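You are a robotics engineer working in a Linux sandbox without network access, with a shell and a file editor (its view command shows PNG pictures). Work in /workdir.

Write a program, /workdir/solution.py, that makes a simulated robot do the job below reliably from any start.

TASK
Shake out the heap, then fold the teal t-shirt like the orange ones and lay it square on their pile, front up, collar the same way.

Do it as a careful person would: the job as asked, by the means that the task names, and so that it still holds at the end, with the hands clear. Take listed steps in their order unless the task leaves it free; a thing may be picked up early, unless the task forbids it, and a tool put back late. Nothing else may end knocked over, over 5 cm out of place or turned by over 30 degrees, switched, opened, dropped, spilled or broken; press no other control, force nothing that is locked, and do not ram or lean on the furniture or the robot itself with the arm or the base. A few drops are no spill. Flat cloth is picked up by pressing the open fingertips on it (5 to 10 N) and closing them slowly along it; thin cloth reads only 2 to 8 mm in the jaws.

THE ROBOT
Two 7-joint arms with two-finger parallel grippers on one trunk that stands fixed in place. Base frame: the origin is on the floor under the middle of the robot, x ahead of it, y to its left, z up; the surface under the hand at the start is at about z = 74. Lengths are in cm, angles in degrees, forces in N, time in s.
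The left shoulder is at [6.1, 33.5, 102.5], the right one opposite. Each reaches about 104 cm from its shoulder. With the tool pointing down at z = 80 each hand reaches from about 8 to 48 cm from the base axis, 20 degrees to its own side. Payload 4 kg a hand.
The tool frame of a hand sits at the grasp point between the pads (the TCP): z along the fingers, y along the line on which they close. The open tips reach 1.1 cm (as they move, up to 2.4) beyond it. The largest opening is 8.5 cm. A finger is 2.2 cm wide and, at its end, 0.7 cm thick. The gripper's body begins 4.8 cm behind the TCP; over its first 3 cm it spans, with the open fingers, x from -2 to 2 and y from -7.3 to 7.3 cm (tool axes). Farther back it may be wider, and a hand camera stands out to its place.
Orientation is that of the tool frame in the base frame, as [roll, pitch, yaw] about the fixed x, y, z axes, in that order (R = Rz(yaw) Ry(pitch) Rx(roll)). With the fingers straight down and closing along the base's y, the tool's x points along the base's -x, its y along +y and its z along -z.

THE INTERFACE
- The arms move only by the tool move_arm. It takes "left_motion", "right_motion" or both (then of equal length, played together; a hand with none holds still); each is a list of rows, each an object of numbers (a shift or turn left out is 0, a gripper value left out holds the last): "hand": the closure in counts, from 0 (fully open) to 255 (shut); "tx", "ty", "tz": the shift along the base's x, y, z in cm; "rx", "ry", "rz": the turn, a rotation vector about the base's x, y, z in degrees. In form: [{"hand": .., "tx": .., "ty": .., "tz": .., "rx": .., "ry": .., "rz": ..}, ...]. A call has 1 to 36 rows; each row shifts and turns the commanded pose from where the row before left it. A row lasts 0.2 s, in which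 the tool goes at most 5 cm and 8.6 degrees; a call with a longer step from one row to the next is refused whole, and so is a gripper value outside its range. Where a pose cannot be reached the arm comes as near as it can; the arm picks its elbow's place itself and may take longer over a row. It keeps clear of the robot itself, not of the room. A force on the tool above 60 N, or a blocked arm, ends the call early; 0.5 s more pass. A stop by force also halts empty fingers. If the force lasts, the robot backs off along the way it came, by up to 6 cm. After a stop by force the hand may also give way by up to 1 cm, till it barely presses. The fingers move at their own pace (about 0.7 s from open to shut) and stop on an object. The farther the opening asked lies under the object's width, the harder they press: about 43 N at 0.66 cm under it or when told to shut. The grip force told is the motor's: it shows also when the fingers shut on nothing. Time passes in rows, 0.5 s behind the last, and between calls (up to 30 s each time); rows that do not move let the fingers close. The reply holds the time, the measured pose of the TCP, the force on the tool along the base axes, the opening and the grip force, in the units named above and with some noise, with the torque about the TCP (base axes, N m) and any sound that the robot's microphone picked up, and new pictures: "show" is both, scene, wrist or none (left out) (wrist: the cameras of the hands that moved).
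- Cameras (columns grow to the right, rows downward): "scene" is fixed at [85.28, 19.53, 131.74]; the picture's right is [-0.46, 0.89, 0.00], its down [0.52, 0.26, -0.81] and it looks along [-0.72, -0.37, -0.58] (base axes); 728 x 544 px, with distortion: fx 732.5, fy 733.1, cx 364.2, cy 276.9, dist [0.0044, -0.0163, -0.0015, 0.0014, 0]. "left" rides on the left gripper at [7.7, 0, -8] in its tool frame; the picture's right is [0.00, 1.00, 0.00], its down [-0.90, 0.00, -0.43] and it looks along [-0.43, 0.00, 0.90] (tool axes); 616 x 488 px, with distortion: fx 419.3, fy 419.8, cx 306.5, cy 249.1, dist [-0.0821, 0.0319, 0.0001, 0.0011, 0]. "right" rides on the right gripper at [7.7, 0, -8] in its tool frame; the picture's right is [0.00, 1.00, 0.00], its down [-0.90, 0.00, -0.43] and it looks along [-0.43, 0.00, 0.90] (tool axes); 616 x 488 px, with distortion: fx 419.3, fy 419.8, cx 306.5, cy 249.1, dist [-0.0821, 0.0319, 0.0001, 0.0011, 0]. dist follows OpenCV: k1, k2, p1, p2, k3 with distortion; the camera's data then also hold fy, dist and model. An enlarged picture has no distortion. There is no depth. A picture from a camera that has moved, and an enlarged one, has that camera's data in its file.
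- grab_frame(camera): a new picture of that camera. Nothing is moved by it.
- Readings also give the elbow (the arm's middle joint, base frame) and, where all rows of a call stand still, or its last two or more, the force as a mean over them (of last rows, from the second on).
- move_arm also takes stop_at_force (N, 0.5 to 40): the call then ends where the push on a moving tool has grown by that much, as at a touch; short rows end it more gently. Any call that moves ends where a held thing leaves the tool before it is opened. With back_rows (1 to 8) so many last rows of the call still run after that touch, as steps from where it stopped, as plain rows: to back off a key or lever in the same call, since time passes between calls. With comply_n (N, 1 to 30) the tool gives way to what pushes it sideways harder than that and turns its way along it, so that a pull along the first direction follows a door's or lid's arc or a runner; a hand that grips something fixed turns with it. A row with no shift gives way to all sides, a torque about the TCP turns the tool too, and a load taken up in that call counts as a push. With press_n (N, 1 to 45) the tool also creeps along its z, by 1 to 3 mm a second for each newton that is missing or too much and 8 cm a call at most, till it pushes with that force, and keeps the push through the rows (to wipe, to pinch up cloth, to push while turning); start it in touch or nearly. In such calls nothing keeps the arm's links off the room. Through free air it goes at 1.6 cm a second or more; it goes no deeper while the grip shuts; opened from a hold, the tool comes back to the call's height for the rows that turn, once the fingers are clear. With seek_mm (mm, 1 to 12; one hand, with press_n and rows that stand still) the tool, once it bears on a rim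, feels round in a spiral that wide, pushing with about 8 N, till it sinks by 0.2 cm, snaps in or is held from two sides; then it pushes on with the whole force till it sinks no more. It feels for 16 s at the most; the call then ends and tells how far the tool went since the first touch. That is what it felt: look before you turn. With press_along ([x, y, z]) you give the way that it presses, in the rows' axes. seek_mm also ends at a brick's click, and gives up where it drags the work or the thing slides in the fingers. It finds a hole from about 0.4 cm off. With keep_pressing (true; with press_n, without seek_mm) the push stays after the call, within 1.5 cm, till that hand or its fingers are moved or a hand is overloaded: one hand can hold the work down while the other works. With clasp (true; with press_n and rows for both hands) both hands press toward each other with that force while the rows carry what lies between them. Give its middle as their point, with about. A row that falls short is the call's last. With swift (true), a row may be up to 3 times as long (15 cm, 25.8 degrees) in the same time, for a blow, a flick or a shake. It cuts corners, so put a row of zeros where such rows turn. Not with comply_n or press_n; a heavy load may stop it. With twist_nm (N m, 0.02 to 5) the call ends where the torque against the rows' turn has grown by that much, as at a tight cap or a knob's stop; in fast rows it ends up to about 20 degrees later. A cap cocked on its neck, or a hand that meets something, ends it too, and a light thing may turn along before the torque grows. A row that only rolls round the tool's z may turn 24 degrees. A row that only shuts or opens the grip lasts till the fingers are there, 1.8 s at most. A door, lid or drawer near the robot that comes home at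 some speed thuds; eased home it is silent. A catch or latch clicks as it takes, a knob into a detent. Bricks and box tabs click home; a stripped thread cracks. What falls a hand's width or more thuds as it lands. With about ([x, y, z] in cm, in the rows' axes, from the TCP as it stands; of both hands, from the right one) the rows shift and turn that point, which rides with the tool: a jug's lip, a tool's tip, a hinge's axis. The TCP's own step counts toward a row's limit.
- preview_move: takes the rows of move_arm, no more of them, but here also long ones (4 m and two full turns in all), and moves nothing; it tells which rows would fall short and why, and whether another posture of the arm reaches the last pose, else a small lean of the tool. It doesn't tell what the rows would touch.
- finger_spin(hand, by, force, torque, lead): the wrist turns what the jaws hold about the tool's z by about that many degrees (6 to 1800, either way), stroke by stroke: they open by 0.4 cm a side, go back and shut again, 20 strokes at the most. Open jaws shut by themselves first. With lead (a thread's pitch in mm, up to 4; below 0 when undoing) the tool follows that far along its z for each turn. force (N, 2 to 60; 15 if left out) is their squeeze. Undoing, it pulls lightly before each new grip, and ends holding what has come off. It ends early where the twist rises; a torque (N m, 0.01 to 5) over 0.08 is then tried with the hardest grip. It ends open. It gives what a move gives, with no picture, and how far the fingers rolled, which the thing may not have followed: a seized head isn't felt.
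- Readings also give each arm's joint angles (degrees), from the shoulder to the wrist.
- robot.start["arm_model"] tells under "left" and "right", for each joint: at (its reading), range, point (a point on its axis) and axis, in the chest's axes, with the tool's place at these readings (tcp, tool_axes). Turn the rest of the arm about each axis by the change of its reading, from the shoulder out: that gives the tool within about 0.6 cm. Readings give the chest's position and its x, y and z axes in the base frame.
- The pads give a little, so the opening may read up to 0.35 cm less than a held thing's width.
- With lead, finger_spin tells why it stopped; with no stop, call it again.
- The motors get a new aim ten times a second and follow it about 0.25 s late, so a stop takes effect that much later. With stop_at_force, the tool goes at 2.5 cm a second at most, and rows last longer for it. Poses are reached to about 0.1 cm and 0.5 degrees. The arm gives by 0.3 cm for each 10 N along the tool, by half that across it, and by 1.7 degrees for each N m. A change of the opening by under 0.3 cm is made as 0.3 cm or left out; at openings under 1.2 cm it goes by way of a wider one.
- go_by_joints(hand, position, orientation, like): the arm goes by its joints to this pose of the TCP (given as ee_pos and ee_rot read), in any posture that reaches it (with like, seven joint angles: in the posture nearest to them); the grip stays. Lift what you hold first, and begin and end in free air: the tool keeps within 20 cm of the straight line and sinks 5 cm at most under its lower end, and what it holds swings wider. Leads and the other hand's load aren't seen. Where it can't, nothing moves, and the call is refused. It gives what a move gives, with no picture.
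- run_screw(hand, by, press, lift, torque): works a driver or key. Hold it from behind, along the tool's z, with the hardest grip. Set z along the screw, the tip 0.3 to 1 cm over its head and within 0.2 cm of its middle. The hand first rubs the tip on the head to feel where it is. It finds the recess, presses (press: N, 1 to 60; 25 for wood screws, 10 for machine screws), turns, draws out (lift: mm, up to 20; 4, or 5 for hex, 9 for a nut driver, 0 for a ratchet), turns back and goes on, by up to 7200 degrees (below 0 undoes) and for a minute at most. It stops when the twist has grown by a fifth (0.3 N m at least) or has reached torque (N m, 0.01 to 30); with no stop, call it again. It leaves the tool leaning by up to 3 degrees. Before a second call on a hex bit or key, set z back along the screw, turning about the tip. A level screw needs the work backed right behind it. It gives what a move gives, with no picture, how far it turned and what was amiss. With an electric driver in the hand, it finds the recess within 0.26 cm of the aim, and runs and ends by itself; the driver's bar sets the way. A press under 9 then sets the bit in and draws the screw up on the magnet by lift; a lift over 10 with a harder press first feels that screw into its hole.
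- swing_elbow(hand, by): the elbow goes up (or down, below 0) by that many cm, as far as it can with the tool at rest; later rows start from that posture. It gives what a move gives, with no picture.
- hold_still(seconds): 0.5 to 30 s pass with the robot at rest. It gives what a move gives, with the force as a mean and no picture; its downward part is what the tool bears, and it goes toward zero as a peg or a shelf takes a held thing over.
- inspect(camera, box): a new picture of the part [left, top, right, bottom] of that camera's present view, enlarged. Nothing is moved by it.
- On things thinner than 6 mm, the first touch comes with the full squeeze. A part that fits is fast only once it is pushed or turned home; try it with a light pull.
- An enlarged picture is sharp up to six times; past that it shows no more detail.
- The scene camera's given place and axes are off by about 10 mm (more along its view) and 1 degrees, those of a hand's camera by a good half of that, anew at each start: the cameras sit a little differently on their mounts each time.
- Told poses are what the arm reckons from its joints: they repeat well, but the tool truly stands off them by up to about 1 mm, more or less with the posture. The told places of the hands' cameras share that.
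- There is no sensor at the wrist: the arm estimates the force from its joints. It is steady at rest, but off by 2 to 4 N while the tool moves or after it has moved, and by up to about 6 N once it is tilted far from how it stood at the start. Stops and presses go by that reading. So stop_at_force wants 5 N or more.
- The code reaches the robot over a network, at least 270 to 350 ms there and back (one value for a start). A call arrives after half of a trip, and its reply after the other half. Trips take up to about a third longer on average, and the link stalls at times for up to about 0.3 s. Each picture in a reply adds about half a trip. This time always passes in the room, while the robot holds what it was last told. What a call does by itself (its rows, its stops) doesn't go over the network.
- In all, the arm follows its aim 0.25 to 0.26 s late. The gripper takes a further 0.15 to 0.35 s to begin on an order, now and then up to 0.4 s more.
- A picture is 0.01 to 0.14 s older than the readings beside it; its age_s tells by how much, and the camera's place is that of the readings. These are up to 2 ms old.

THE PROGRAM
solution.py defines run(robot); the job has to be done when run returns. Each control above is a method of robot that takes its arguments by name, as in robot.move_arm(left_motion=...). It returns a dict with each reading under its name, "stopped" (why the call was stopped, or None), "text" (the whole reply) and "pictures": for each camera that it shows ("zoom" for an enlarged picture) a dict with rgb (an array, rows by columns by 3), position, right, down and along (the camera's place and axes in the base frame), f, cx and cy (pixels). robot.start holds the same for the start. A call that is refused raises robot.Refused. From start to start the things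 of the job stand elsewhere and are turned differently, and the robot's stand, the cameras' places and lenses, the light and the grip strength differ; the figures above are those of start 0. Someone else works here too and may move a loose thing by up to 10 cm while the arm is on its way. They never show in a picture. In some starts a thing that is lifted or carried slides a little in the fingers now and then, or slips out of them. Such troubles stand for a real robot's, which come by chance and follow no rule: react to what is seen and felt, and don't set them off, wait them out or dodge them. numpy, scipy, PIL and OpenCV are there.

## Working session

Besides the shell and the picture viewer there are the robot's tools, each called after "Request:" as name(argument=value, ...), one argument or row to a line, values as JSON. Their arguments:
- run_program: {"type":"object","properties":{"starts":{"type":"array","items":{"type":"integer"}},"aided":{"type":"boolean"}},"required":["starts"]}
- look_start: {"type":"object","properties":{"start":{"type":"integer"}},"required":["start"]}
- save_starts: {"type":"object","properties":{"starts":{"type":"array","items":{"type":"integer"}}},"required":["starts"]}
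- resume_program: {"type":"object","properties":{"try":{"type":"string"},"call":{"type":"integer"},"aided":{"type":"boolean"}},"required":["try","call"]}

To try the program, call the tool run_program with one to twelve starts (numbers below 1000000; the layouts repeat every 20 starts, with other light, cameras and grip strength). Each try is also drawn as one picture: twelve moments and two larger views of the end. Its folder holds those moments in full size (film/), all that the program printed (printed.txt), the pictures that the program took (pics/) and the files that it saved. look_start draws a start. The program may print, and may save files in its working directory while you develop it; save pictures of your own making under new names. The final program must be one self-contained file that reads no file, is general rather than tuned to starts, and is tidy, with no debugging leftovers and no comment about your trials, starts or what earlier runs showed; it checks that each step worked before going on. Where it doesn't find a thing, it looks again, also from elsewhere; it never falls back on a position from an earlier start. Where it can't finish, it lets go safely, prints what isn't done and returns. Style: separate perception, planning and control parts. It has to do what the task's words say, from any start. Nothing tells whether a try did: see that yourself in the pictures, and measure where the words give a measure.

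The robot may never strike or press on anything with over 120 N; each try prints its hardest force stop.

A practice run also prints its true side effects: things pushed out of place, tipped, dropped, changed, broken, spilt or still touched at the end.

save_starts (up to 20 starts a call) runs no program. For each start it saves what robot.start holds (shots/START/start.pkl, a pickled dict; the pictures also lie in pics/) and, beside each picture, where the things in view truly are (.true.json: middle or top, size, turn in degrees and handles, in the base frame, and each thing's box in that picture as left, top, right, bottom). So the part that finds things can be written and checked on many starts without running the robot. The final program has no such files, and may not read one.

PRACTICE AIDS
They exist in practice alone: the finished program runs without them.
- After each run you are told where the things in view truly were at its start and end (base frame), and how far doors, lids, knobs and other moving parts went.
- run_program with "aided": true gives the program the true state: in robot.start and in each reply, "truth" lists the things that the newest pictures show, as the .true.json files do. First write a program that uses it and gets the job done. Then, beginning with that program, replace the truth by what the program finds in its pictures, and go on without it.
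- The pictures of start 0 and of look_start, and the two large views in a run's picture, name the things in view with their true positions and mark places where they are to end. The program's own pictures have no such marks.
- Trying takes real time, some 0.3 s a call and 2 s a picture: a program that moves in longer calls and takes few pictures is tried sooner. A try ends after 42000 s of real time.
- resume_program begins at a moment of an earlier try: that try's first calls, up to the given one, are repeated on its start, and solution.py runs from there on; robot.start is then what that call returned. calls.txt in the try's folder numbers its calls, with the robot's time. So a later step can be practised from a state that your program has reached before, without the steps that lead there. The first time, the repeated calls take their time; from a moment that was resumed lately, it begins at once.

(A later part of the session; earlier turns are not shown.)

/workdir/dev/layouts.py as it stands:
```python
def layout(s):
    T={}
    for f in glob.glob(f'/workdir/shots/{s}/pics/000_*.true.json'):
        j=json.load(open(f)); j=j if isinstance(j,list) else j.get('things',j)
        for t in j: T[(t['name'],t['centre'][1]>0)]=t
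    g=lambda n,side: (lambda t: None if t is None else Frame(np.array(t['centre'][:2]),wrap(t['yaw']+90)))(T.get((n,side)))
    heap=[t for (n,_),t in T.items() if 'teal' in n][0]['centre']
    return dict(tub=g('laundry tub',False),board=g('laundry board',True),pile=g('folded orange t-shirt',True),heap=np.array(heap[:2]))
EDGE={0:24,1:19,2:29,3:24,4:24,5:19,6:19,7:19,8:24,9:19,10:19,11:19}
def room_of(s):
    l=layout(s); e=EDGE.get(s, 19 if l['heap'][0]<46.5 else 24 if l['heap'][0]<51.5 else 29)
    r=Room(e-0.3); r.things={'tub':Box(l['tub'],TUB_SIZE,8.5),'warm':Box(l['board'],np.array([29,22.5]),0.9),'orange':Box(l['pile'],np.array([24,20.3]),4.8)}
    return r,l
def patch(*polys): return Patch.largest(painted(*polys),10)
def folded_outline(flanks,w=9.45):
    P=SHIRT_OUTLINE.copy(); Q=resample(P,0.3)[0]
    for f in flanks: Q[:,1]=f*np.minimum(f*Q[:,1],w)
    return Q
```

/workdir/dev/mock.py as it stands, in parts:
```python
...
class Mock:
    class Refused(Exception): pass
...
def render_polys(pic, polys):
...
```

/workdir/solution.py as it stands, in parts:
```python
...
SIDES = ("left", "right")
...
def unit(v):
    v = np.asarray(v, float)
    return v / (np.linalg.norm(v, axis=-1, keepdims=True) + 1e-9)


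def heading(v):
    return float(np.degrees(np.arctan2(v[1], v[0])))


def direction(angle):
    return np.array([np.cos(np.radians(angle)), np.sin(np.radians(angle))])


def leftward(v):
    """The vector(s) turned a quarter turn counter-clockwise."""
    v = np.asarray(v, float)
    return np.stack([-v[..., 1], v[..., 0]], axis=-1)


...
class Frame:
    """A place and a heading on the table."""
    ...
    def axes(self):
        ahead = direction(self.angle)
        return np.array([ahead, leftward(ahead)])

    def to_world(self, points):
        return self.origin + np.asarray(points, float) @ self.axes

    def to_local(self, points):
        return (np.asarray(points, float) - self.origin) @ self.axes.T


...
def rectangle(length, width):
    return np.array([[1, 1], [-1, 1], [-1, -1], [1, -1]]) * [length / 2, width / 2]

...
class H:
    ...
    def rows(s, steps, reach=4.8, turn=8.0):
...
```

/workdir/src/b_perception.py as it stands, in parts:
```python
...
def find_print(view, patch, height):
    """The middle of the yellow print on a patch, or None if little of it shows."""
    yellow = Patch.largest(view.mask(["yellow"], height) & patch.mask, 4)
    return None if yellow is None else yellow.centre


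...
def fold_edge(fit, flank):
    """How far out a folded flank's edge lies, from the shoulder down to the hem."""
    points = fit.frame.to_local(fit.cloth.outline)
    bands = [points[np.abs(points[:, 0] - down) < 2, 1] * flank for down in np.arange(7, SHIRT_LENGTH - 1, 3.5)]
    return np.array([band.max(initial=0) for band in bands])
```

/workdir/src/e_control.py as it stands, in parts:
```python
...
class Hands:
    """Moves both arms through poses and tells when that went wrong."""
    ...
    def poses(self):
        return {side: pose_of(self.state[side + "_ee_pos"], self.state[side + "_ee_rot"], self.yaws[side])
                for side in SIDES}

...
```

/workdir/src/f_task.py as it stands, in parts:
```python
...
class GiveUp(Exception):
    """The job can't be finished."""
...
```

View /workdir/dev/v.png

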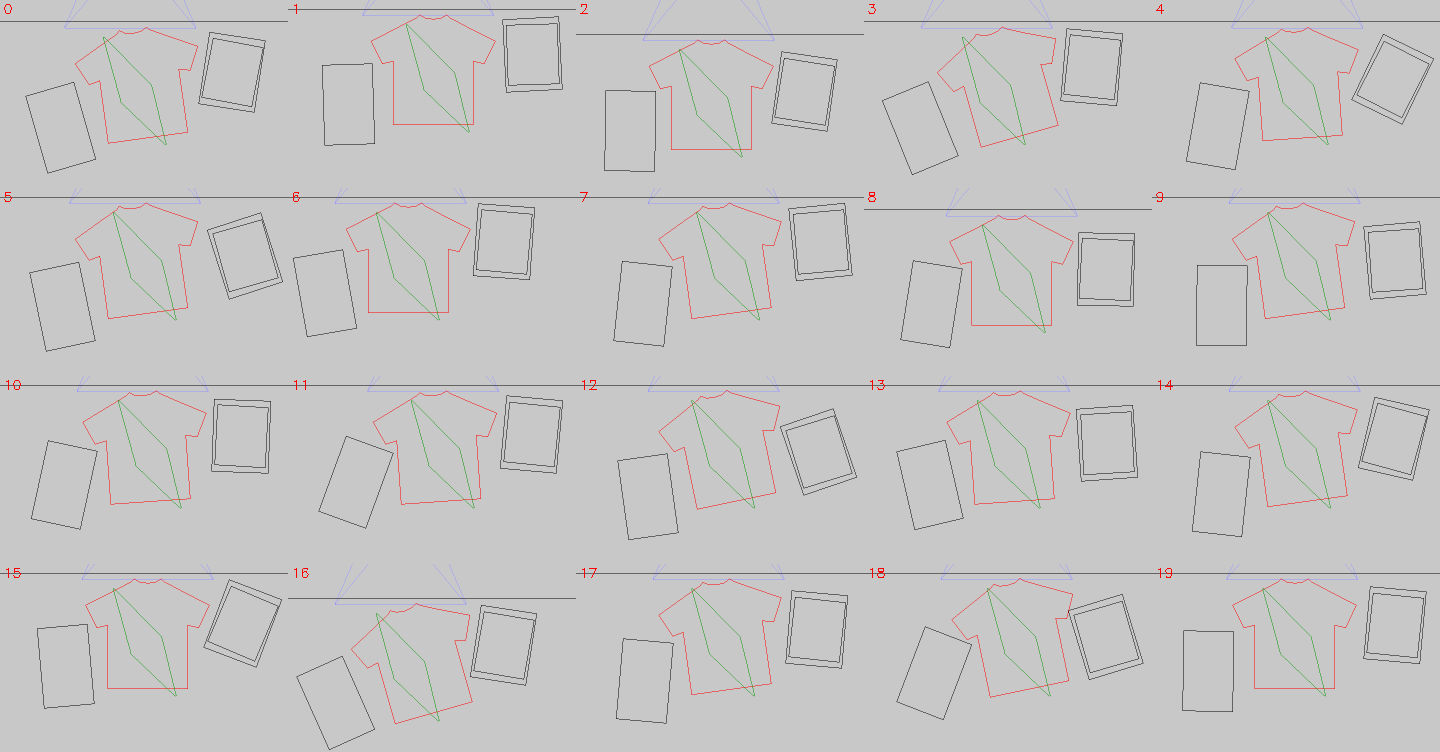

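```bash
cd /workdir; cat > dev/tail.py <<'EOF'


# ---- development only -------------------------------------------------------
import os, pickle, time
START = int(os.getcwd().split("start")[-1]) if "start" in os.getcwd() else 0
T0 = time.time(); LIMIT = [235.0]; ACTIVE = [0.0]; SEQ = [0]
def _teal(state):
    for t in state.get("truth", []) or []:
        if "teal" in t["name"]: return {k: t[k] for k in ("own_corners", "neck", "lies_open", "top_z") if k in t}
_play = Hands._play
def play(self, rows, **options):
    n = len(next(iter(rows.values())))
    held = any(self.state[a + "_gripper_width"] < 2.5 for a in SIDES)
    if held and "show" not in options and n > 2: options["show"] = "scene"
    try: _play(self, rows, **options)
    finally:
        s = self.state
        print(f"   t={s['time']} real={time.time()-T0:.0f} n={n} {options} {s['stopped']} |", *(f"{a[0]} {np.round(s[a+'_ee_pos'],1).tolist()} F{s[a+'_contact_force']} w{s[a+'_gripper_width']} g{s[a+'_grasp_force']} q7={s[a+'_joint angles'][6]} el{np.round(s[a+'_elbow']).astype(int).tolist()} |" for a in rows), flush=True)
        if "short" in s["text"]: print("   TEXT", [x for x in s["text"].split("\n") if "short" in x])
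Hands._play = play
_perform = Hands.perform
def perform(self, plan):
    if ACTIVE[0] > LIMIT[0]: raise GiveUp("dev time limit")
    print("DO", plan.handling.name, {a: (p[0].round(1).tolist(), p[-3].round(1).tolist()) for a, p in plan.poses.items()}, flush=True)
    self.last_plan = (plan.handling.name, plan.poses); t = self.state["time"]
    try: _perform(self, plan)
    finally: ACTIVE[0] += self.state["time"] - t
Hands.perform = perform
_can = Hands.can_do
def can(self, plan):
    ok = _can(self, plan)
    if not ok: print("   preview refuses", plan.handling.name, {a: p[0].round().tolist() for a, p in plan.poses.items()})
    return ok
Hands.can_do = can
_overhead = Job.overhead
def overhead(self, poses):
    view = _overhead(self, poses); SEQ[0] += 1
    pickle.dump(dict(pictures=view.pictures, truth=self.hands.state.get("truth"), plan=getattr(self.hands, "last_plan", None), edge=self.room.table_edge,
                     things={k: (b.frame.origin, b.frame.angle, b.size, b.height) for k, b in self.room.things.items()}), open(f"look{SEQ[0]:02d}.pkl", "wb"))
    print("LOOK", SEQ[0], "active", round(ACTIVE[0]), _teal(self.hands.state), flush=True)
    return view
Job.overhead = overhead
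_choose = Job.choose
def choose(self, handlings):
    plan = _choose(self, handlings)
    if plan is None: print("   no plan", getattr(handlings, "__name__", ""))
    return plan
Job.choose = choose
_run = run
def run(robot):
    try: _run(robot)
    finally: print(" " * 3000)
EOF
cat > dev/variant.py <<'EOF'
SWEEP = (1.5, 3.0, 0.3)[START % 3]
FOLD_LEAN = (35.0, 0.0)[START % 2]
_ready = Job.ready_to_fold
def ready(self, fit):
    print("   fit", round(fit.score), "share", np.mean(fit.gaps < 1.6).round(2), "extra", round(self.cloth.area - fit.covered), "frame", fit.frame.origin.round(1), round(fit.frame.angle))
    lenient = ACTIVE[0] > 95 and np.mean(fit.gaps < 1.6) > 0.7 and abs(fit.frame.angle) < 40 and find_print(self.view, self.cloth, 0.4) is None
    return _ready(self, fit) or lenient
Job.ready_to_fold = ready
def folded(self, fit, flank):
    edge = fold_edge(fit, flank); print("   edge", flank, edge.round(1))
    return np.median(np.abs(edge - 9.45)) < 3
Job.flank_is_folded = folded
EOF
cat > dev/build.sh <<'EOF'
#!/bin/bash
# usage: build.sh [dev]
cd /workdir
if [ "$1" = dev ]; then cat src/[a-y]_*.py dev/tail.py dev/variant.py > solution.py; else cat src/[a-y]_*.py > solution.py; fi
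python -m py_compile solution.py && wc -l solution.py
EOF
chmod +x dev/build.sh; dev/build.sh dev
cat > dev/flow.py <<'EOF'
"""Runs solution.py against the kinematic mock with a scripted cloth."""
import sys, os, glob, json
s=int(sys.argv[1]); os.makedirs(f'/tmp/flow_start{s}',exist_ok=True); os.chdir(f'/tmp/flow_start{s}')
exec(open('/workdir/dev/mock.py').read()); exec(compile(open('/workdir/solution.py').read(),'/workdir/solution.py','exec')); exec(open('/workdir/dev/layouts.py').read())
room,l=room_of(s); TEAL=(50,130,120); SUN=(235,200,60)
def disc(c,r=2.3): return c+r*np.array([direction(a) for a in range(0,360,30)])
S=dict(polys=[l['heap']+np.array([[10,0],[4,8],[-3,11],[-10,1],[-4,-9],[3,-11]])],sun=None,z=74.5,face=s%2,flanks=[])
def render(pic,m):
    P=[(l['board'].to_world(rectangle(29,22.5)),74.9,(200,160,110)),(l['pile'].to_world(rectangle(22.9,18.9)),78.5,(200,110,50)),(disc(l['pile'].to_world([-5,0])),78.6,SUN)]
    P+=[(p,S['z'],TEAL) for p in S['polys']]+([(disc(S['sun']),S['z'],SUN)] if S['sun'] is not None else [])
    return render_polys(pic,P)
calibrate_mounts=lambda shots:None; find_table_edge=lambda v:room.table_edge; find_tub=lambda v:room.things['tub']
def through(a,b,A,B):
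    fr=Frame(np.zeros(2),heading(B-A)-heading(np.array(b)-a)); return Frame((A+B)/2-fr.to_world((np.array(a)+b)/2),fr.angle)
_p=Hands.perform
def perf(self,plan):
    _p(self,plan); h=plan.handling; e=h.tracks[:,-3,:2]; S['sun']=None
    if h.name=='shake out': S['polys']=[Frame(e[0],heading(h.tracks[0,3,:2]-e[0])).to_world([[-2,0],[25,7],[49,0],[25,-7]])]
    elif h.name=='stretch':
        e=e[np.argsort(e[:,1])]; f=1 if s%4<2 else -1; A,B=(e[0],e[1]) if f==-1 else (e[1],e[0])
        fr=through([10.5,-24.7*f],[44,16.*f],A,B); Q=SHIRT_OUTLINE*[1,f]; S['polys']=[fr.to_world(np.array([*Q[:9],*Q[12:]]))]; S['fr']=fr
    elif h.name=='lay open':
        way=unit(h.tracks[0,-3,:2]-h.tracks[0,-5,:2]); t=np.sign(leftward(e[1]-e[0])@way); was=np.sign(S['fr'].to_local(h.tracks[0,0,:2])[1])
        S['face']^=int(t!=was); fr=S['fr']=through([14,19.4*t],[42,12.6*t],e[0],e[1]); S['polys']=[fr.to_world(SHIRT_OUTLINE)]; S['flanks']=[]
        if S['face']: S['sun']=fr.to_world([15,0])
    elif h.name=='fold a flank':
        f=int(np.sign(S['fr'].to_local(h.tracks[0,0,:2])[1])); S['flanks'].append(f)
        fr=S['fr']=Frame(S['fr'].origin+h.tracks[0,1,:2]-h.tracks[0,0,:2]+S['fr'].axes[1]*f*2,S['fr'].angle); S['polys']=[fr.to_world(folded_outline(S['flanks']))]
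    elif h.name=='fold in half': S['polys']=[S['fr'].to_world(rectangle(21.5,19)+[33,0])]; S['sun']=S['fr'].to_world([28,0])
    else: S['polys']=[l['pile'].to_world(rectangle(21.5,19))]; S['sun']=l['pile'].to_world([-5,0]); S['z']=80
Hands.perform=perf
def pv(self,left_motion=None,right_motion=None):
    assert len(left_motion)==len(right_motion)<=36
    for m in (left_motion,right_motion):
        d=sum(np.linalg.norm([r[k] for k in ('tx','ty','tz')]) for r in m); t=sum(np.linalg.norm([r[k] for k in ('rx','ry','rz')]) for r in m)
        if d>400 or t>720: print('   preview too long',round(d),round(t)); raise self.Refused()
    return {'text':'every row is in reach'}
Mock.preview_move=pv
run(Mock(s,render))
EOF
python dev/flow.py 0 | cut -c1-230
```

```text
1256 solution.py
   t=2.7 real=0 n=9 {'show': 'wrist'} None | l [48.0, 20.0, 106.0] F[0, 0, 0] w8.5 g20 q7=42.0 el[15, 33, 143] | r [48.0, -20.0, 106.0] F[0, 0, 0] w8.5 g20 q7=42.0 el[15, -33, 143] |
   t=6.6 real=0 n=15 {'show': 'wrist'} None | l [52.0, 18.0, 108.0] F[0, 0, 0] w8.5 g20 q7=-66.0 el[22, 27, 141] | r [52.0, -18.0, 108.0] F[0, 0, 0] w8.5 g20 q7=-66.0 el[22, -27, 141] |
   t=10.1 real=0 n=13 {'show': 'wrist'} None | l [48.0, 20.0, 116.0] F[0, 0, 0] w8.5 g20 q7=8.0 el[-1, 36, 144] | r [48.0, -20.0, 116.0] F[0, 0, 0] w8.5 g20 q7=8.0 el[-1, -36, 144] |
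   t=12.0 real=0 n=5 {'show': 'wrist'} None | l [47.0, 15.0, 126.0] F[0, 0, 0] w8.5 g20 q7=-32.0 el[9, 32, 144] | r [47.0, -15.0, 126.0] F[0, 0, 0] w8.5 g20 q7=-32.0 el[9, -32, 144] |
   t=14.3 real=0 n=7 {'show': 'wrist'} None | l [41.0, 32.9, 117.0] F[0, 0, 0] w8.5 g20 q7=-2.0 el[-3, 35, 143] | r [47.0, -15.0, 126.0] F[0, 0, 0] w8.5 g20 q7=-32.0 el[9, -32, 144] |
LOOK 1 active 0 None
   t=16.6 real=0 n=7 {'show': 'wrist'} None | l [47.0, 15.0, 126.0] F[0, 0, 0] w8.5 g20 q7=-32.0 el[10, 32, 144] | r [47.0, -15.0, 126.0] F[0, 0, 0] w8.5 g20 q7=-32.0 el[10, -32, 144] |
LOOK 2 active 0 None
   fit 38 share 0.13 extra 2 frame [ 48.9 -18. ] 60
   no plan <genexpr>
DO shake out {'left': ([45.8, 3.2, 76.3, 17.9, 0.0, 0.0], [30.9, -18.0, 78.3, -60.0, 0.0, 0.0])}
   t=20.9 real=0 n=17 {} None | l [45.8, 3.2, 79.6] F[0, 0, 0] w4.2 g20 q7=-65.0 el[32, 20, 133] | r [44.0, -31.0, 124.0] F[0, 0, 0] w4.2 g20 q7=-4.0 el[3, -34, 144] |
   t=22.2 real=0 n=2 {'press_n': 7.0} None | l [45.8, 3.2, 79.6] F[0, 0, 0] w0.5 g20 q7=-65.0 el[32, 20, 133] |
   t=26.1 real=0 n=15 {'show': 'scene'} None | l [60.7, 0.7, 135.7] F[0, 0, 0] w0.5 g20 q7=22.0 el[23, 27, 140] |
   t=28.0 real=0 n=5 {'swift': True, 'show': 'scene'} None | l [60.7, 0.7, 135.7] F[0, 0, 0] w0.5 g20 q7=22.0 el[23, 27, 140] |
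   t=33.3 real=0 n=22 {'show': 'scene'} None | l [30.9, -18.0, 78.3] F[0, 0, 0] w0.5 g20 q7=-23.0 el[28, 8, 127] |
   t=34.4 real=0 n=1 {} None | l [30.9, -18.0, 78.3] F[0, 0, 0] w3.0 g20 q7=-23.0 el[28, 8, 127] |
   t=36.3 real=0 n=5 {} None | l [29.6, -18.8, 90.3] F[0, 0, 0] w3.0 g20 q7=-21.0 el[26, 10, 132] |
   t=39.8 real=0 n=13 {'show': 'wrist'} None | l [47.0, 15.0, 126.0] F[0, 0, 0] w8.5 g20 q7=-32.0 el[10, 32, 144] | r [47.0, -15.0, 126.0] F[0, 0, 0] w8.5 g20 q7=-32.0 el[9, -32, 144] |
LOOK 3 active 20 None
DO stretch {'right': ([30.8, -18.1, 76.3, -58.9, 0.0, 0.0], [26.6, -29.7, 77.3, 0.9, -10.0, -4.0]), 'left': ([71.3, 5.6, 76.3, -57.0, 2.0, -2.0], [26.2, 13.8, 77.3, 2.8, 0.0, 0.0])}
   t=44.7 real=1 n=20 {} None | l [71.3, 5.6, 77.6] F[0, 0, 0] w3.4 g20 q7=28.0 el[44, 22, 117] | r [30.8, -18.2, 77.6] F[0, 0, 0] w3.4 g20 q7=-101.0 el[25, -24, 139] |
   t=46.0 real=1 n=2 {'press_n': 7.0} None | r [30.8, -18.2, 77.6] F[0, 0, 0] w0.5 g20 q7=-101.0 el[25, -24, 139] | l [71.3, 5.6, 77.6] F[0, 0, 0] w0.5 g20 q7=28.0 el[44, 22, 117] |
   t=49.9 real=1 n=15 {'show': 'scene'} None | l [57.7, 14.1, 123.2] F[0, 0, 0] w0.5 g20 q7=-26.0 el[26, 29, 139] | r [57.7, -29.8, 123.2] F[0, 0, 0] w0.5 g20 q7=-7.0 el[23, -34, 141] |
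   t=51.8 real=1 n=5 {'swift': True, 'show': 'scene'} None | r [57.7, -29.8, 123.2] F[0, 0, 0] w0.5 g20 q7=-7.0 el[23, -35, 141] | l [57.7, 14.1, 123.2] F[0, 0, 0] w0.5 g20 q7=-27.0 el[26, 29, 139] |
   t=56.1 real=1 n=17 {'show': 'scene'} None | l [26.2, 13.8, 77.3] F[0, 0, 0] w0.5 g20 q7=-65.0 el[23, 21, 139] | r [26.6, -29.6, 77.3] F[0, 0, 0] w0.5 g20 q7=-27.0 el[28, -31, 139] |
   t=57.2 real=1 n=1 {} None | r [26.6, -29.6, 77.3] F[0, 0, 0] w3.0 g20 q7=-27.0 el[28, -31, 139] | l [26.2, 13.8, 77.3] F[0, 0, 0] w3.0 g20 q7=-65.0 el[23, 21, 139] |
   t=59.1 real=1 n=5 {} None | l [26.1, 15.3, 89.3] F[0, 0, 0] w3.0 g20 q7=-51.0 el[13, 31, 144] | r [26.2, -31.3, 89.3] F[0, 0, 0] w3.0 g20 q7=-4.0 el[6, -34, 145] |
   t=62.2 real=1 n=11 {'show': 'wrist'} None | l [47.0, 15.0, 126.0] F[0, 0, 0] w8.5 g20 q7=-33.0 el[10, 33, 144] | r [47.0, -15.0, 126.0] F[0, 0, 0] w8.5 g20 q7=-35.0 el[10, -33, 144] |
LOOK 4 active 39 None
   fit 155 share 0.6 extra 3 frame [50.1  6. ] -141
   no plan <genexpr>
DO shake out {'left': ([27.0, -32.8, 76.3, -27.0, 0.0, 0.0], [30.9, -18.0, 78.3, -60.0, 0.0, 0.0])}
   t=67.9 real=1 n=24 {} None | l [27.0, -32.8, 77.3] F[0, 0, 0] w4.2 g20 q7=-56.0 el[24, -3, 116] | r [44.0, -31.0, 124.0] F[0, 0, 0] w4.2 g20 q7=-2.0 el[3, -33, 144] |
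   t=69.2 real=1 n=2 {'press_n': 7.0} None | l [27.0, -32.8, 77.3] F[0, 0, 0] w0.5 g20 q7=-56.0 el[24, -3, 116] |
   t=73.5 real=1 n=17 {'show': 'scene'} None | l [60.7, 0.7, 135.7] F[0, 0, 0] w0.5 g20 q7=20.0 el[24, 27, 140] |
   t=75.4 real=1 n=5 {'swift': True, 'show': 'scene'} None | l [60.7, 0.7, 135.7] F[0, 0, 0] w0.5 g20 q7=20.0 el[24, 28, 140] |
   t=80.7 real=1 n=22 {'show': 'scene'} None | l [30.9, -18.0, 78.3] F[0, 0, 0] w0.5 g20 q7=-27.0 el[30, 8, 126] |
   t=81.8 real=1 n=1 {} None | l [30.9, -18.0, 78.3] F[0, 0, 0] w3.0 g20 q7=-27.0 el[30, 8, 126] |
   t=83.7 real=1 n=5 {} None | l [29.6, -18.8, 90.3] F[0, 0, 0] w3.0 g20 q7=-25.0 el[28, 11, 131] |
   t=87.2 real=1 n=13 {'show': 'wrist'} None | l [47.0, 15.0, 126.0] F[0, 0, 0] w8.5 g20 q7=-33.0 el[10, 33, 144] | r [47.0, -15.0, 126.0] F[0, 0, 0] w8.5 g20 q7=-35.0 el[10, -34, 144] |
LOOK 5 active 60 None
DO stretch {'right': ([31.0, -18.1, 76.3, -57.8, 0.0, 0.0], [26.6, -29.9, 77.3, 1.9, -10.0, -4.0]), 'left': ([71.9, 5.9, 76.3, -58.9, 2.0, -2.0], [26.2, 14.1, 77.3, 0.9, 0.0, 0.0])}
   t=92.1 real=2 n=20 {} None | l [72.0, 5.9, 77.6] F[0, 0, 0] w3.4 g20 q7=28.0 el[45, 23, 115] | r [31.0, -18.1, 77.6] F[0, 0, 0] w3.4 g20 q7=-118.0 el[27, -27, 139] |
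   t=93.4 real=2 n=2 {'press_n': 7.0} None | r [31.0, -18.1, 77.6] F[0, 0, 0] w0.5 g20 q7=-118.0 el[27, -27, 139] | l [72.0, 5.9, 77.6] F[0, 0, 0] w0.5 g20 q7=28.0 el[45, 23, 115] |
   t=97.3 real=2 n=15 {'show': 'scene'} None | l [57.7, 14.3, 123.2] F[0, 0, 0] w0.5 g20 q7=-27.0 el[26, 30, 139] | r [57.7, -30.1, 123.2] F[0, 0, 0] w0.5 g20 q7=-13.0 el[24, -39, 140] |
   t=99.2 real=2 n=5 {'swift': True, 'show': 'scene'} None | r [57.7, -30.1, 123.2] F[0, 0, 0] w0.5 g20 q7=-13.0 el[24, -39, 140] | l [57.7, 14.3, 123.2] F[0, 0, 0] w0.5 g20 q7=-27.0 el[26, 31, 139] |
   t=103.5 real=2 n=17 {'show': 'scene'} None | l [26.2, 14.1, 77.3] F[0, 0, 0] w0.5 g20 q7=-73.0 el[24, 22, 139] | r [26.6, -29.9, 77.3] F[0, 0, 0] w0.5 g20 q7=-50.0 el[29, -37, 138] |
   t=104.6 real=2 n=1 {} None | r [26.6, -29.9, 77.3] F[0, 0, 0] w3.0 g20 q7=-50.0 el[29, -37, 138] | l [26.2, 14.1, 77.3] F[0, 0, 0] w3.0 g20 q7=-73.0 el[24, 22, 139] |
   t=106.5 real=2 n=5 {} None | l [26.2, 15.6, 89.3] F[0, 0, 0] w3.0 g20 q7=-53.0 el[14, 32, 144] | r [26.3, -31.6, 89.3] F[0, 0, 0] w3.0 g20 q7=-5.0 el[7, -35, 145] |
   t=109.6 real=2 n=11 {'show': 'wrist'} None | l [47.0, 15.0, 126.0] F[0, 0, 0] w8.5 g20 q7=-35.0 el[10, 33, 144] | r [47.0, -15.0, 126.0] F[0, 0, 0] w8.5 g20 q7=-13.0 el[5, -22, 143] |
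LOOK 6 active 80 None
   fit 155 share 0.61 extra 2 frame [50.1  6. ] -141
   no plan <genexpr>
DO shake out {'left': ([27.1, -32.8, 76.3, -23.4, 0.0, 0.0], [30.9, -18.0, 78.3, -60.0, 0.0, 0.0])}
   t=115.3 real=2 n=24 {} None | l [27.1, -32.8, 77.3] F[0, 0, 0] w4.2 g20 q7=-62.0 el[25, -2, 115] | r [44.0, -31.0, 124.0] F[0, 0, 0] w4.2 g20 q7=-11.0 el[4, -37, 144] |
   t=116.6 real=2 n=2 {'press_n': 7.0} None | l [27.1, -32.8, 77.3] F[0, 0, 0] w0.5 g20 q7=-62.0 el[25, -2, 115] |
   t=120.9 real=2 n=17 {'show': 'scene'} None | l [60.7, 0.7, 135.7] F[0, 0, 0] w0.5 g20 q7=18.0 el[25, 28, 140] |
   t=122.8 real=2 n=5 {'swift': True, 'show': 'scene'} None | l [60.7, 0.6, 135.7] F[0, 0, 0] w0.5 g20 q7=18.0 el[25, 28, 140] |
   t=128.1 real=2 n=22 {'show': 'scene'} None | l [30.9, -18.0, 78.3] F[0, 0, 0] w0.5 g20 q7=-33.0 el[33, 9, 125] |
   t=129.2 real=2 n=1 {} None | l [30.9, -18.0, 78.3] F[0, 0, 0] w3.0 g20 q7=-33.0 el[33, 9, 125] |
   t=131.1 real=2 n=5 {} None | l [29.6, -18.8, 90.3] F[0, 0, 0] w3.0 g20 q7=-29.0 el[30, 12, 130] |
   t=134.6 real=3 n=13 {'show': 'wrist'} None | l [47.0, 15.0, 126.0] F[0, 0, 0] w8.5 g20 q7=-35.0 el[11, 34, 144] | r [47.0, -15.0, 126.0] F[0, 0, 0] w8.5 g20 q7=-14.0 el[5, -23, 143] |
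LOOK 7 active 101 None
DO stretch {'right': ([30.8, -18.1, 76.3, -59.8, 0.0, 0.0], [26.6, -29.8, 77.3, 0.0, -10.0, -4.0]), 'left': ([71.5, 5.7, 76.3, -60.1, 2.0, -2.0], [26.2, 13.9, 77.3, -0.2, 0.0, 0.0])}
   t=139.5 real=3 n=20 {} None | l [71.5, 5.6, 77.6] F[0, 0, 0] w3.4 g20 q7=25.0 el[46, 25, 114] | r [30.8, -18.2, 77.6] F[0, 0, 0] w3.4 g20 q7=-25.0 el[17, -9, 135] |
   t=140.8 real=3 n=2 {'press_n': 7.0} None | r [30.8, -18.2, 77.6] F[0, 0, 0] w0.5 g20 q7=-25.0 el[17, -9, 135] | l [71.5, 5.6, 77.6] F[0, 0, 0] w0.5 g20 q7=25.0 el[46, 25, 114] |
   t=144.7 real=3 n=15 {'show': 'scene'} None | l [57.7, 14.2, 123.2] F[0, 0, 0] w0.5 g20 q7=-30.0 el[28, 32, 138] | r [57.7, -29.9, 123.2] F[0, 0, 0] w0.5 g20 q7=14.0 el[24, -23, 139] |
   t=146.6 real=3 n=5 {'swift': True, 'show': 'scene'} None | r [57.7, -29.9, 123.2] F[0, 0, 0] w0.5 g20 q7=14.0 el[24, -23, 139] | l [57.7, 14.2, 123.2] F[0, 0, 0] w0.5 g20 q7=-30.0 el[28, 32, 138] |
   t=150.9 real=3 n=17 {'show': 'scene'} None | l [26.2, 13.9, 77.3] F[0, 0, 0] w0.5 g20 q7=-86.0 el[26, 24, 138] | r [26.6, -29.8, 77.3] F[0, 0, 0] w0.5 g20 q7=42.0 el[25, -16, 136] |
   t=152.0 real=3 n=1 {} None | r [26.6, -29.8, 77.3] F[0, 0, 0] w3.0 g20 q7=42.0 el[25, -16, 136] | l [26.2, 13.9, 77.3] F[0, 0, 0] w3.0 g20 q7=-86.0 el[26, 24, 138] |
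   t=153.9 real=3 n=5 {} None | l [26.2, 15.4, 89.3] F[0, 0, 0] w3.0 g20 q7=-60.0 el[16, 34, 143] | r [26.2, -31.4, 89.3] F[0, 0, 0] w3.0 g20 q7=12.0 el[6, -28, 144] |
   t=157.0 real=3 n=11 {'show': 'wrist'} None | l [47.0, 15.0, 126.0] F[0, 0, 0] w8.5 g20 q7=-38.0 el[12, 35, 144] | r [47.0, -15.0, 126.0] F[0, 0, 0] w8.5 g20 q7=-19.0 el[6, -26, 144] |
LOOK 8 active 121 None
   fit 156 share 0.61 extra 2 frame [50.1  6. ] -141
   no plan <genexpr>
DO shake out {'left': ([26.8, -32.9, 76.3, -29.0, 0.0, 0.0], [30.9, -18.0, 78.3, -60.0, 0.0, 0.0])}
   t=162.7 real=3 n=24 {} None | l [26.8, -32.9, 77.3] F[0, 0, 0] w4.2 g20 q7=-59.0 el[26, -2, 114] | r [44.0, -31.0, 124.0] F[0, 0, 0] w4.2 g20 q7=-6.0 el[3, -35, 144] |
   t=164.0 real=3 n=2 {'press_n': 7.0} None | l [26.8, -32.9, 77.3] F[0, 0, 0] w0.5 g20 q7=-59.0 el[26, -2, 114] |
   t=168.3 real=3 n=17 {'show': 'scene'} None | l [60.7, 0.7, 135.7] F[0, 0, 0] w0.5 g20 q7=16.0 el[27, 29, 139] |
   t=170.2 real=4 n=5 {'swift': True, 'show': 'scene'} None | l [60.7, 0.7, 135.7] F[0, 0, 0] w0.5 g20 q7=16.0 el[27, 29, 139] |
   t=175.5 real=4 n=22 {'show': 'scene'} None | l [30.9, -18.0, 78.3] F[0, 0, 0] w0.5 g20 q7=-37.0 el[35, 10, 123] |
   t=176.6 real=4 n=1 {} None | l [30.9, -18.0, 78.3] F[0, 0, 0] w3.0 g20 q7=-37.0 el[35, 10, 123] |
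   t=178.5 real=4 n=5 {} None | l [29.6, -18.8, 90.3] F[0, 0, 0] w3.0 g20 q7=-34.0 el[32, 12, 128] |
   t=182.0 real=4 n=13 {'show': 'wrist'} None | l [47.0, 15.0, 126.0] F[0, 0, 0] w8.5 g20 q7=-39.0 el[12, 35, 144] | r [47.0, -15.0, 126.0] F[0, 0, 0] w8.5 g20 q7=-20.0 el[6, -26, 144] |
LOOK 9 active 142 None
DO stretch {'right': ([30.8, -18.1, 76.3, -59.9, 0.0, 0.0], [26.6, -29.9, 77.3, -0.1, -10.0, -4.0]), 'left': ([71.8, 5.8, 76.3, -58.5, 2.0, -2.0], [26.2, 14.0, 77.3, 1.4, 0.0, 0.0])}
   t=186.9 real=4 n=20 {} None | l [71.8, 5.8, 77.6] F[0, 0, 0] w3.4 g20 q7=21.0 el[46, 26, 113] | r [30.8, -18.1, 77.6] F[0, 0, 0] w3.4 g20 q7=-36.0 el[19, -13, 137] |
   t=188.2 real=4 n=2 {'press_n': 7.0} None | r [30.8, -18.1, 77.6] F[0, 0, 0] w0.5 g20 q7=-36.0 el[19, -13, 137] | l [71.8, 5.8, 77.6] F[0, 0, 0] w0.5 g20 q7=21.0 el[46, 26, 113] |
   t=192.1 real=4 n=15 {'show': 'scene'} None | l [57.7, 14.3, 123.2] F[0, 0, 0] w0.5 g20 q7=-35.0 el[29, 33, 138] | r [57.7, -30.0, 123.2] F[0, 0, 0] w0.5 g20 q7=12.0 el[24, -24, 140] |
   t=194.0 real=4 n=5 {'swift': True, 'show': 'scene'} None | r [57.7, -30.0, 123.2] F[0, 0, 0] w0.5 g20 q7=12.0 el[24, -24, 140] | l [57.7, 14.3, 123.2] F[0, 0, 0] w0.5 g20 q7=-35.0 el[29, 33, 138] |
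   t=198.3 real=4 n=17 {'show': 'scene'} None | l [26.2, 14.0, 77.3] F[0, 0, 0] w0.5 g20 q7=-101.0 el[29, 26, 137] | r [26.6, -29.9, 77.3] F[0, 0, 0] w0.5 g20 q7=36.0 el[25, -18, 137] |
   t=199.4 real=4 n=1 {} None | r [26.6, -29.9, 77.3] F[0, 0, 0] w3.0 g20 q7=36.0 el[25, -18, 137] | l [26.2, 14.0, 77.3] F[0, 0, 0] w3.0 g20 q7=-101.0 el[29, 26, 137] |
   t=201.3 real=4 n=5 {} None | l [26.2, 15.6, 89.3] F[0, 0, 0] w3.0 g20 q7=-71.0 el[19, 37, 142] | r [26.3, -31.6, 89.3] F[0, 0, 0] w3.0 g20 q7=12.0 el[7, -28, 144] |
   t=204.4 real=4 n=11 {'show': 'wrist'} None | l [47.0, 15.0, 126.0] F[0, 0, 0] w8.5 g20 q7=-44.0 el[14, 37, 144] | r [47.0, -15.0, 126.0] F[0, 0, 0] w8.5 g20 q7=-21.0 el[6, -27, 144] |
LOOK 10 active 161 None
   fit 155 share 0.6 extra 2 frame [50.1  6. ] -141
   no plan <genexpr>
DO shake out {'left': ([27.0, -32.8, 76.3, -26.8, 0.0, 0.0], [30.9, -18.0, 78.3, -60.0, 0.0, 0.0])}
   t=210.1 real=5 n=24 {} None | l [27.0, -32.8, 77.3] F[0, 0, 0] w4.2 g20 q7=-63.0 el[27, -2, 113] | r [44.0, -31.0, 124.0] F[0, 0, 0] w4.2 g20 q7=-5.0 el[3, -34, 144] |
   t=211.4 real=5 n=2 {'press_n': 7.0} None | l [27.0, -32.8, 77.3] F[0, 0, 0] w0.5 g20 q7=-63.0 el[27, -2, 113] |
   t=215.7 real=5 n=17 {'show': 'scene'} None | l [60.7, 0.7, 135.7] F[0, 0, 0] w0.5 g20 q7=14.0 el[27, 29, 138] |
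   t=217.6 real=5 n=5 {'swift': True, 'show': 'scene'} None | l [60.7, 0.7, 135.7] F[0, 0, 0] w0.5 g20 q7=15.0 el[28, 29, 138] |
   t=222.9 real=5 n=22 {'show': 'scene'} None | l [30.9, -18.0, 78.3] F[0, 0, 0] w0.5 g20 q7=-40.0 el[36, 11, 121] |
   t=224.0 real=5 n=1 {} None | l [30.9, -18.0, 78.3] F[0, 0, 0] w3.0 g20 q7=-40.0 el[36, 11, 121] |
   t=225.9 real=5 n=5 {} None | l [29.6, -18.8, 90.3] F[0, 0, 0] w3.0 g20 q7=-36.0 el[33, 12, 126] |
   t=229.4 real=5 n=13 {'show': 'wrist'} None | l [47.0, 15.0, 126.0] F[0, 0, 0] w8.5 g20 q7=-42.0 el[14, 37, 144] | r [47.0, -15.0, 126.0] F[0, 0, 0] w8.5 g20 q7=-21.0 el[7, -27, 144] |
LOOK 11 active 183 None
DO stretch {'right': ([30.8, -18.1, 76.3, -58.5, 0.0, 0.0], [26.6, -30.0, 77.3, 1.2, -10.0, -4.0]), 'left': ([71.9, 6.0, 76.3, -55.8, 2.0, -2.0], [26.2, 14.1, 77.3, 3.9, 0.0, 0.0])}
   t=234.3 real=5 n=20 {} None | l [71.8, 6.0, 77.6] F[0, 0, 0] w3.4 g20 q7=17.0 el[47, 27, 112] | r [30.8, -18.1, 77.6] F[0, 0, 0] w3.4 g20 q7=-40.0 el[20, -15, 138] |
   t=235.6 real=5 n=2 {'press_n': 7.0} None | r [30.8, -18.1, 77.6] F[0, 0, 0] w0.5 g20 q7=-40.0 el[20, -15, 138] | l [71.8, 6.0, 77.6] F[0, 0, 0] w0.5 g20 q7=17.0 el[47, 27, 112] |
   t=239.5 real=5 n=15 {'show': 'scene'} None | l [57.7, 14.4, 123.2] F[0, 0, 0] w0.5 g20 q7=-39.0 el[30, 34, 137] | r [57.7, -30.1, 123.2] F[0, 0, 0] w0.5 g20 q7=12.0 el[23, -25, 140] |
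   t=241.4 real=5 n=5 {'swift': True, 'show': 'scene'} None | r [57.7, -30.1, 123.2] F[0, 0, 0] w0.5 g20 q7=13.0 el[23, -25, 140] | l [57.7, 14.4, 123.2] F[0, 0, 0] w0.5 g20 q7=-40.0 el[30, 34, 137] |
   t=245.7 real=5 n=17 {'show': 'scene'} None | l [26.2, 14.1, 77.3] F[0, 0, 0] w0.5 g20 q7=-111.0 el[31, 28, 136] | r [26.6, -30.0, 77.3] F[0, 0, 0] w0.5 g20 q7=34.0 el[25, -19, 137] |
   t=246.8 real=5 n=1 {} None | r [26.6, -30.0, 77.3] F[0, 0, 0] w3.0 g20 q7=34.0 el[25, -19, 137] | l [26.2, 14.1, 77.3] F[0, 0, 0] w3.0 g20 q7=-111.0 el[31, 28, 136] |
   t=248.7 real=5 n=5 {} None | l [26.1, 15.6, 89.3] F[0, 0, 0] w3.0 g20 q7=-80.0 el[21, 38, 141] | r [26.2, -31.6, 89.3] F[0, 0, 0] w3.0 g20 q7=8.0 el[6, -30, 144] |
   t=251.8 real=5 n=11 {'show': 'wrist'} None | l [47.0, 15.0, 126.0] F[0, 0, 0] w8.5 g20 q7=-47.0 el[16, 38, 143] | r [47.0, -15.0, 126.0] F[0, 0, 0] w8.5 g20 q7=-22.0 el[7, -27, 144] |
LOOK 12 active 202 None
   fit 155 share 0.61 extra 3 frame [50.1  6. ] -141
   no plan <genexpr>
DO shake out {'left': ([26.8, -32.9, 76.3, -28.1, 0.0, 0.0], [30.9, -18.0, 78.3, -60.0, 0.0, 0.0])}
   t=257.5 real=6 n=24 {} None | l [26.8, -32.9, 77.3] F[0, 0, 0] w4.2 g20 q7=-62.0 el[27, -2, 113] | r [44.0, -31.0, 124.0] F[0, 0, 0] w4.2 g20 q7=-4.0 el[3, -34, 144] |
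   t=258.8 real=6 n=2 {'press_n': 7.0} None | l [26.8, -32.9, 77.3] F[0, 0, 0] w0.5 g20 q7=-62.0 el[27, -2, 113] |
   t=263.1 real=6 n=17 {'show': 'scene'} None | l [60.7, 0.7, 135.7] F[0, 0, 0] w0.5 g20 q7=14.0 el[28, 29, 138] |
   t=265.0 real=6 n=5 {'swift': True, 'show': 'scene'} None | l [60.7, 0.7, 135.7] F[0, 0, 0] w0.5 g20 q7=14.0 el[28, 29, 138] |
   t=270.3 real=6 n=22 {'show': 'scene'} None | l [30.9, -18.0, 78.3] F[0, 0, 0] w0.5 g20 q7=-41.0 el[37, 11, 120] |
   t=271.4 real=6 n=1 {} None | l [30.9, -18.0, 78.3] F[0, 0, 0] w3.0 g20 q7=-41.0 el[37, 11, 120] |
   t=273.3 real=6 n=5 {} None | l [29.6, -18.8, 90.3] F[0, 0, 0] w3.0 g20 q7=-37.0 el[34, 12, 126] |
   t=276.8 real=6 n=13 {'show': 'wrist'} None | l [47.0, 15.0, 126.0] F[0, 0, 0] w8.5 g20 q7=-44.0 el[14, 37, 143] | r [47.0, -15.0, 126.0] F[0, 0, 0] w8.5 g20 q7=-23.0 el[7, -28, 144] |
LOOK 13 active 224 None
DO stretch {'right': ([30.8, -18.1, 76.3, -58.9, 0.0, 0.0], [26.6, -29.8, 77.3, 0.9, -10.0, -4.0]), 'left': ([71.5, 5.7, 76.3, -59.6, 2.0, -2.0], [26.2, 13.9, 77.3, 0.2, 0.0, 0.0])}
   t=281.7 real=6 n=20 {} None | l [71.6, 5.7, 77.6] F[0, 0, 0] w3.4 g20 q7=20.0 el[47, 27, 111] | r [30.8, -18.1, 77.6] F[0, 0, 0] w3.4 g20 q7=-45.0 el[21, -16, 138] |
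   t=283.0 real=6 n=2 {'press_n': 7.0} None | r [30.8, -18.1, 77.6] F[0, 0, 0] w0.5 g20 q7=-45.0 el[21, -16, 138] | l [71.6, 5.7, 77.6] F[0, 0, 0] w0.5 g20 q7=20.0 el[47, 27, 111] |
   t=286.9 real=6 n=15 {'show': 'scene'} None | l [57.7, 14.2, 123.2] F[0, 0, 0] w0.5 g20 q7=-37.0 el[31, 34, 137] | r [57.7, -29.9, 123.2] F[0, 0, 0] w0.5 g20 q7=11.0 el[23, -25, 140] |
   t=288.8 real=6 n=5 {'swift': True, 'show': 'scene'} None | r [57.7, -29.9, 123.2] F[0, 0, 0] w0.5 g20 q7=11.0 el[23, -25, 140] | l [57.7, 14.2, 123.2] F[0, 0, 0] w0.5 g20 q7=-37.0 el[31, 34, 137] |
   t=293.1 real=6 n=17 {'show': 'scene'} None | l [26.2, 13.9, 77.3] F[0, 0, 0] w0.5 g20 q7=-111.0 el[32, 29, 135] | r [26.6, -29.8, 77.3] F[0, 0, 0] w0.5 g20 q7=30.0 el[25, -20, 137] |
   t=294.2 real=6 n=1 {} None | r [26.6, -29.8, 77.3] F[0, 0, 0] w3.0 g20 q7=30.0 el[25, -20, 137] | l [26.2, 13.9, 77.3] F[0, 0, 0] w3.0 g20 q7=-111.0 el[32, 29, 135] |
   t=296.1 real=6 n=5 {} None | l [26.2, 15.4, 89.3] F[0, 0, 0] w3.0 g20 q7=-80.0 el[23, 39, 141] | r [26.2, -31.4, 89.3] F[0, 0, 0] w3.0 g20 q7=6.0 el[6, -30, 144] |
   t=299.2 real=6 n=11 {'show': 'wrist'} None | l [47.0, 15.0, 126.0] F[0, 0, 0] w8.5 g20 q7=-48.0 el[17, 39, 143] | r [47.0, -15.0, 126.0] F[0, 0, 0] w8.5 g20 q7=-23.0 el[7, -28, 144] |
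LOOK 14 active 243 None
   fit 156 share 0.61 extra 2 frame [50.1  6. ] -141
   no plan <genexpr>
   t=300.3 real=7 n=1 {} None | l [47.0, 15.0, 126.0] F[0, 0, 0] w4.5 g20 q7=-48.0 el[17, 39, 143] | r [47.0, -15.0, 126.0] F[0, 0, 0] w4.5 g20 q7=-23.0 el[7, -28, 144] |
   t=301.4 real=7 n=1 {} None | l [47.0, 15.0, 126.0] F[0, 0, 0] w4.5 g20 q7=-48.0 el[17, 39, 143] | r [47.0, -15.0, 126.0] F[0, 0, 0] w4.5 g20 q7=-23.0 el[7, -28, 144] |
Not done: dev time limit
                                                                                                                                                                                                                                      
```

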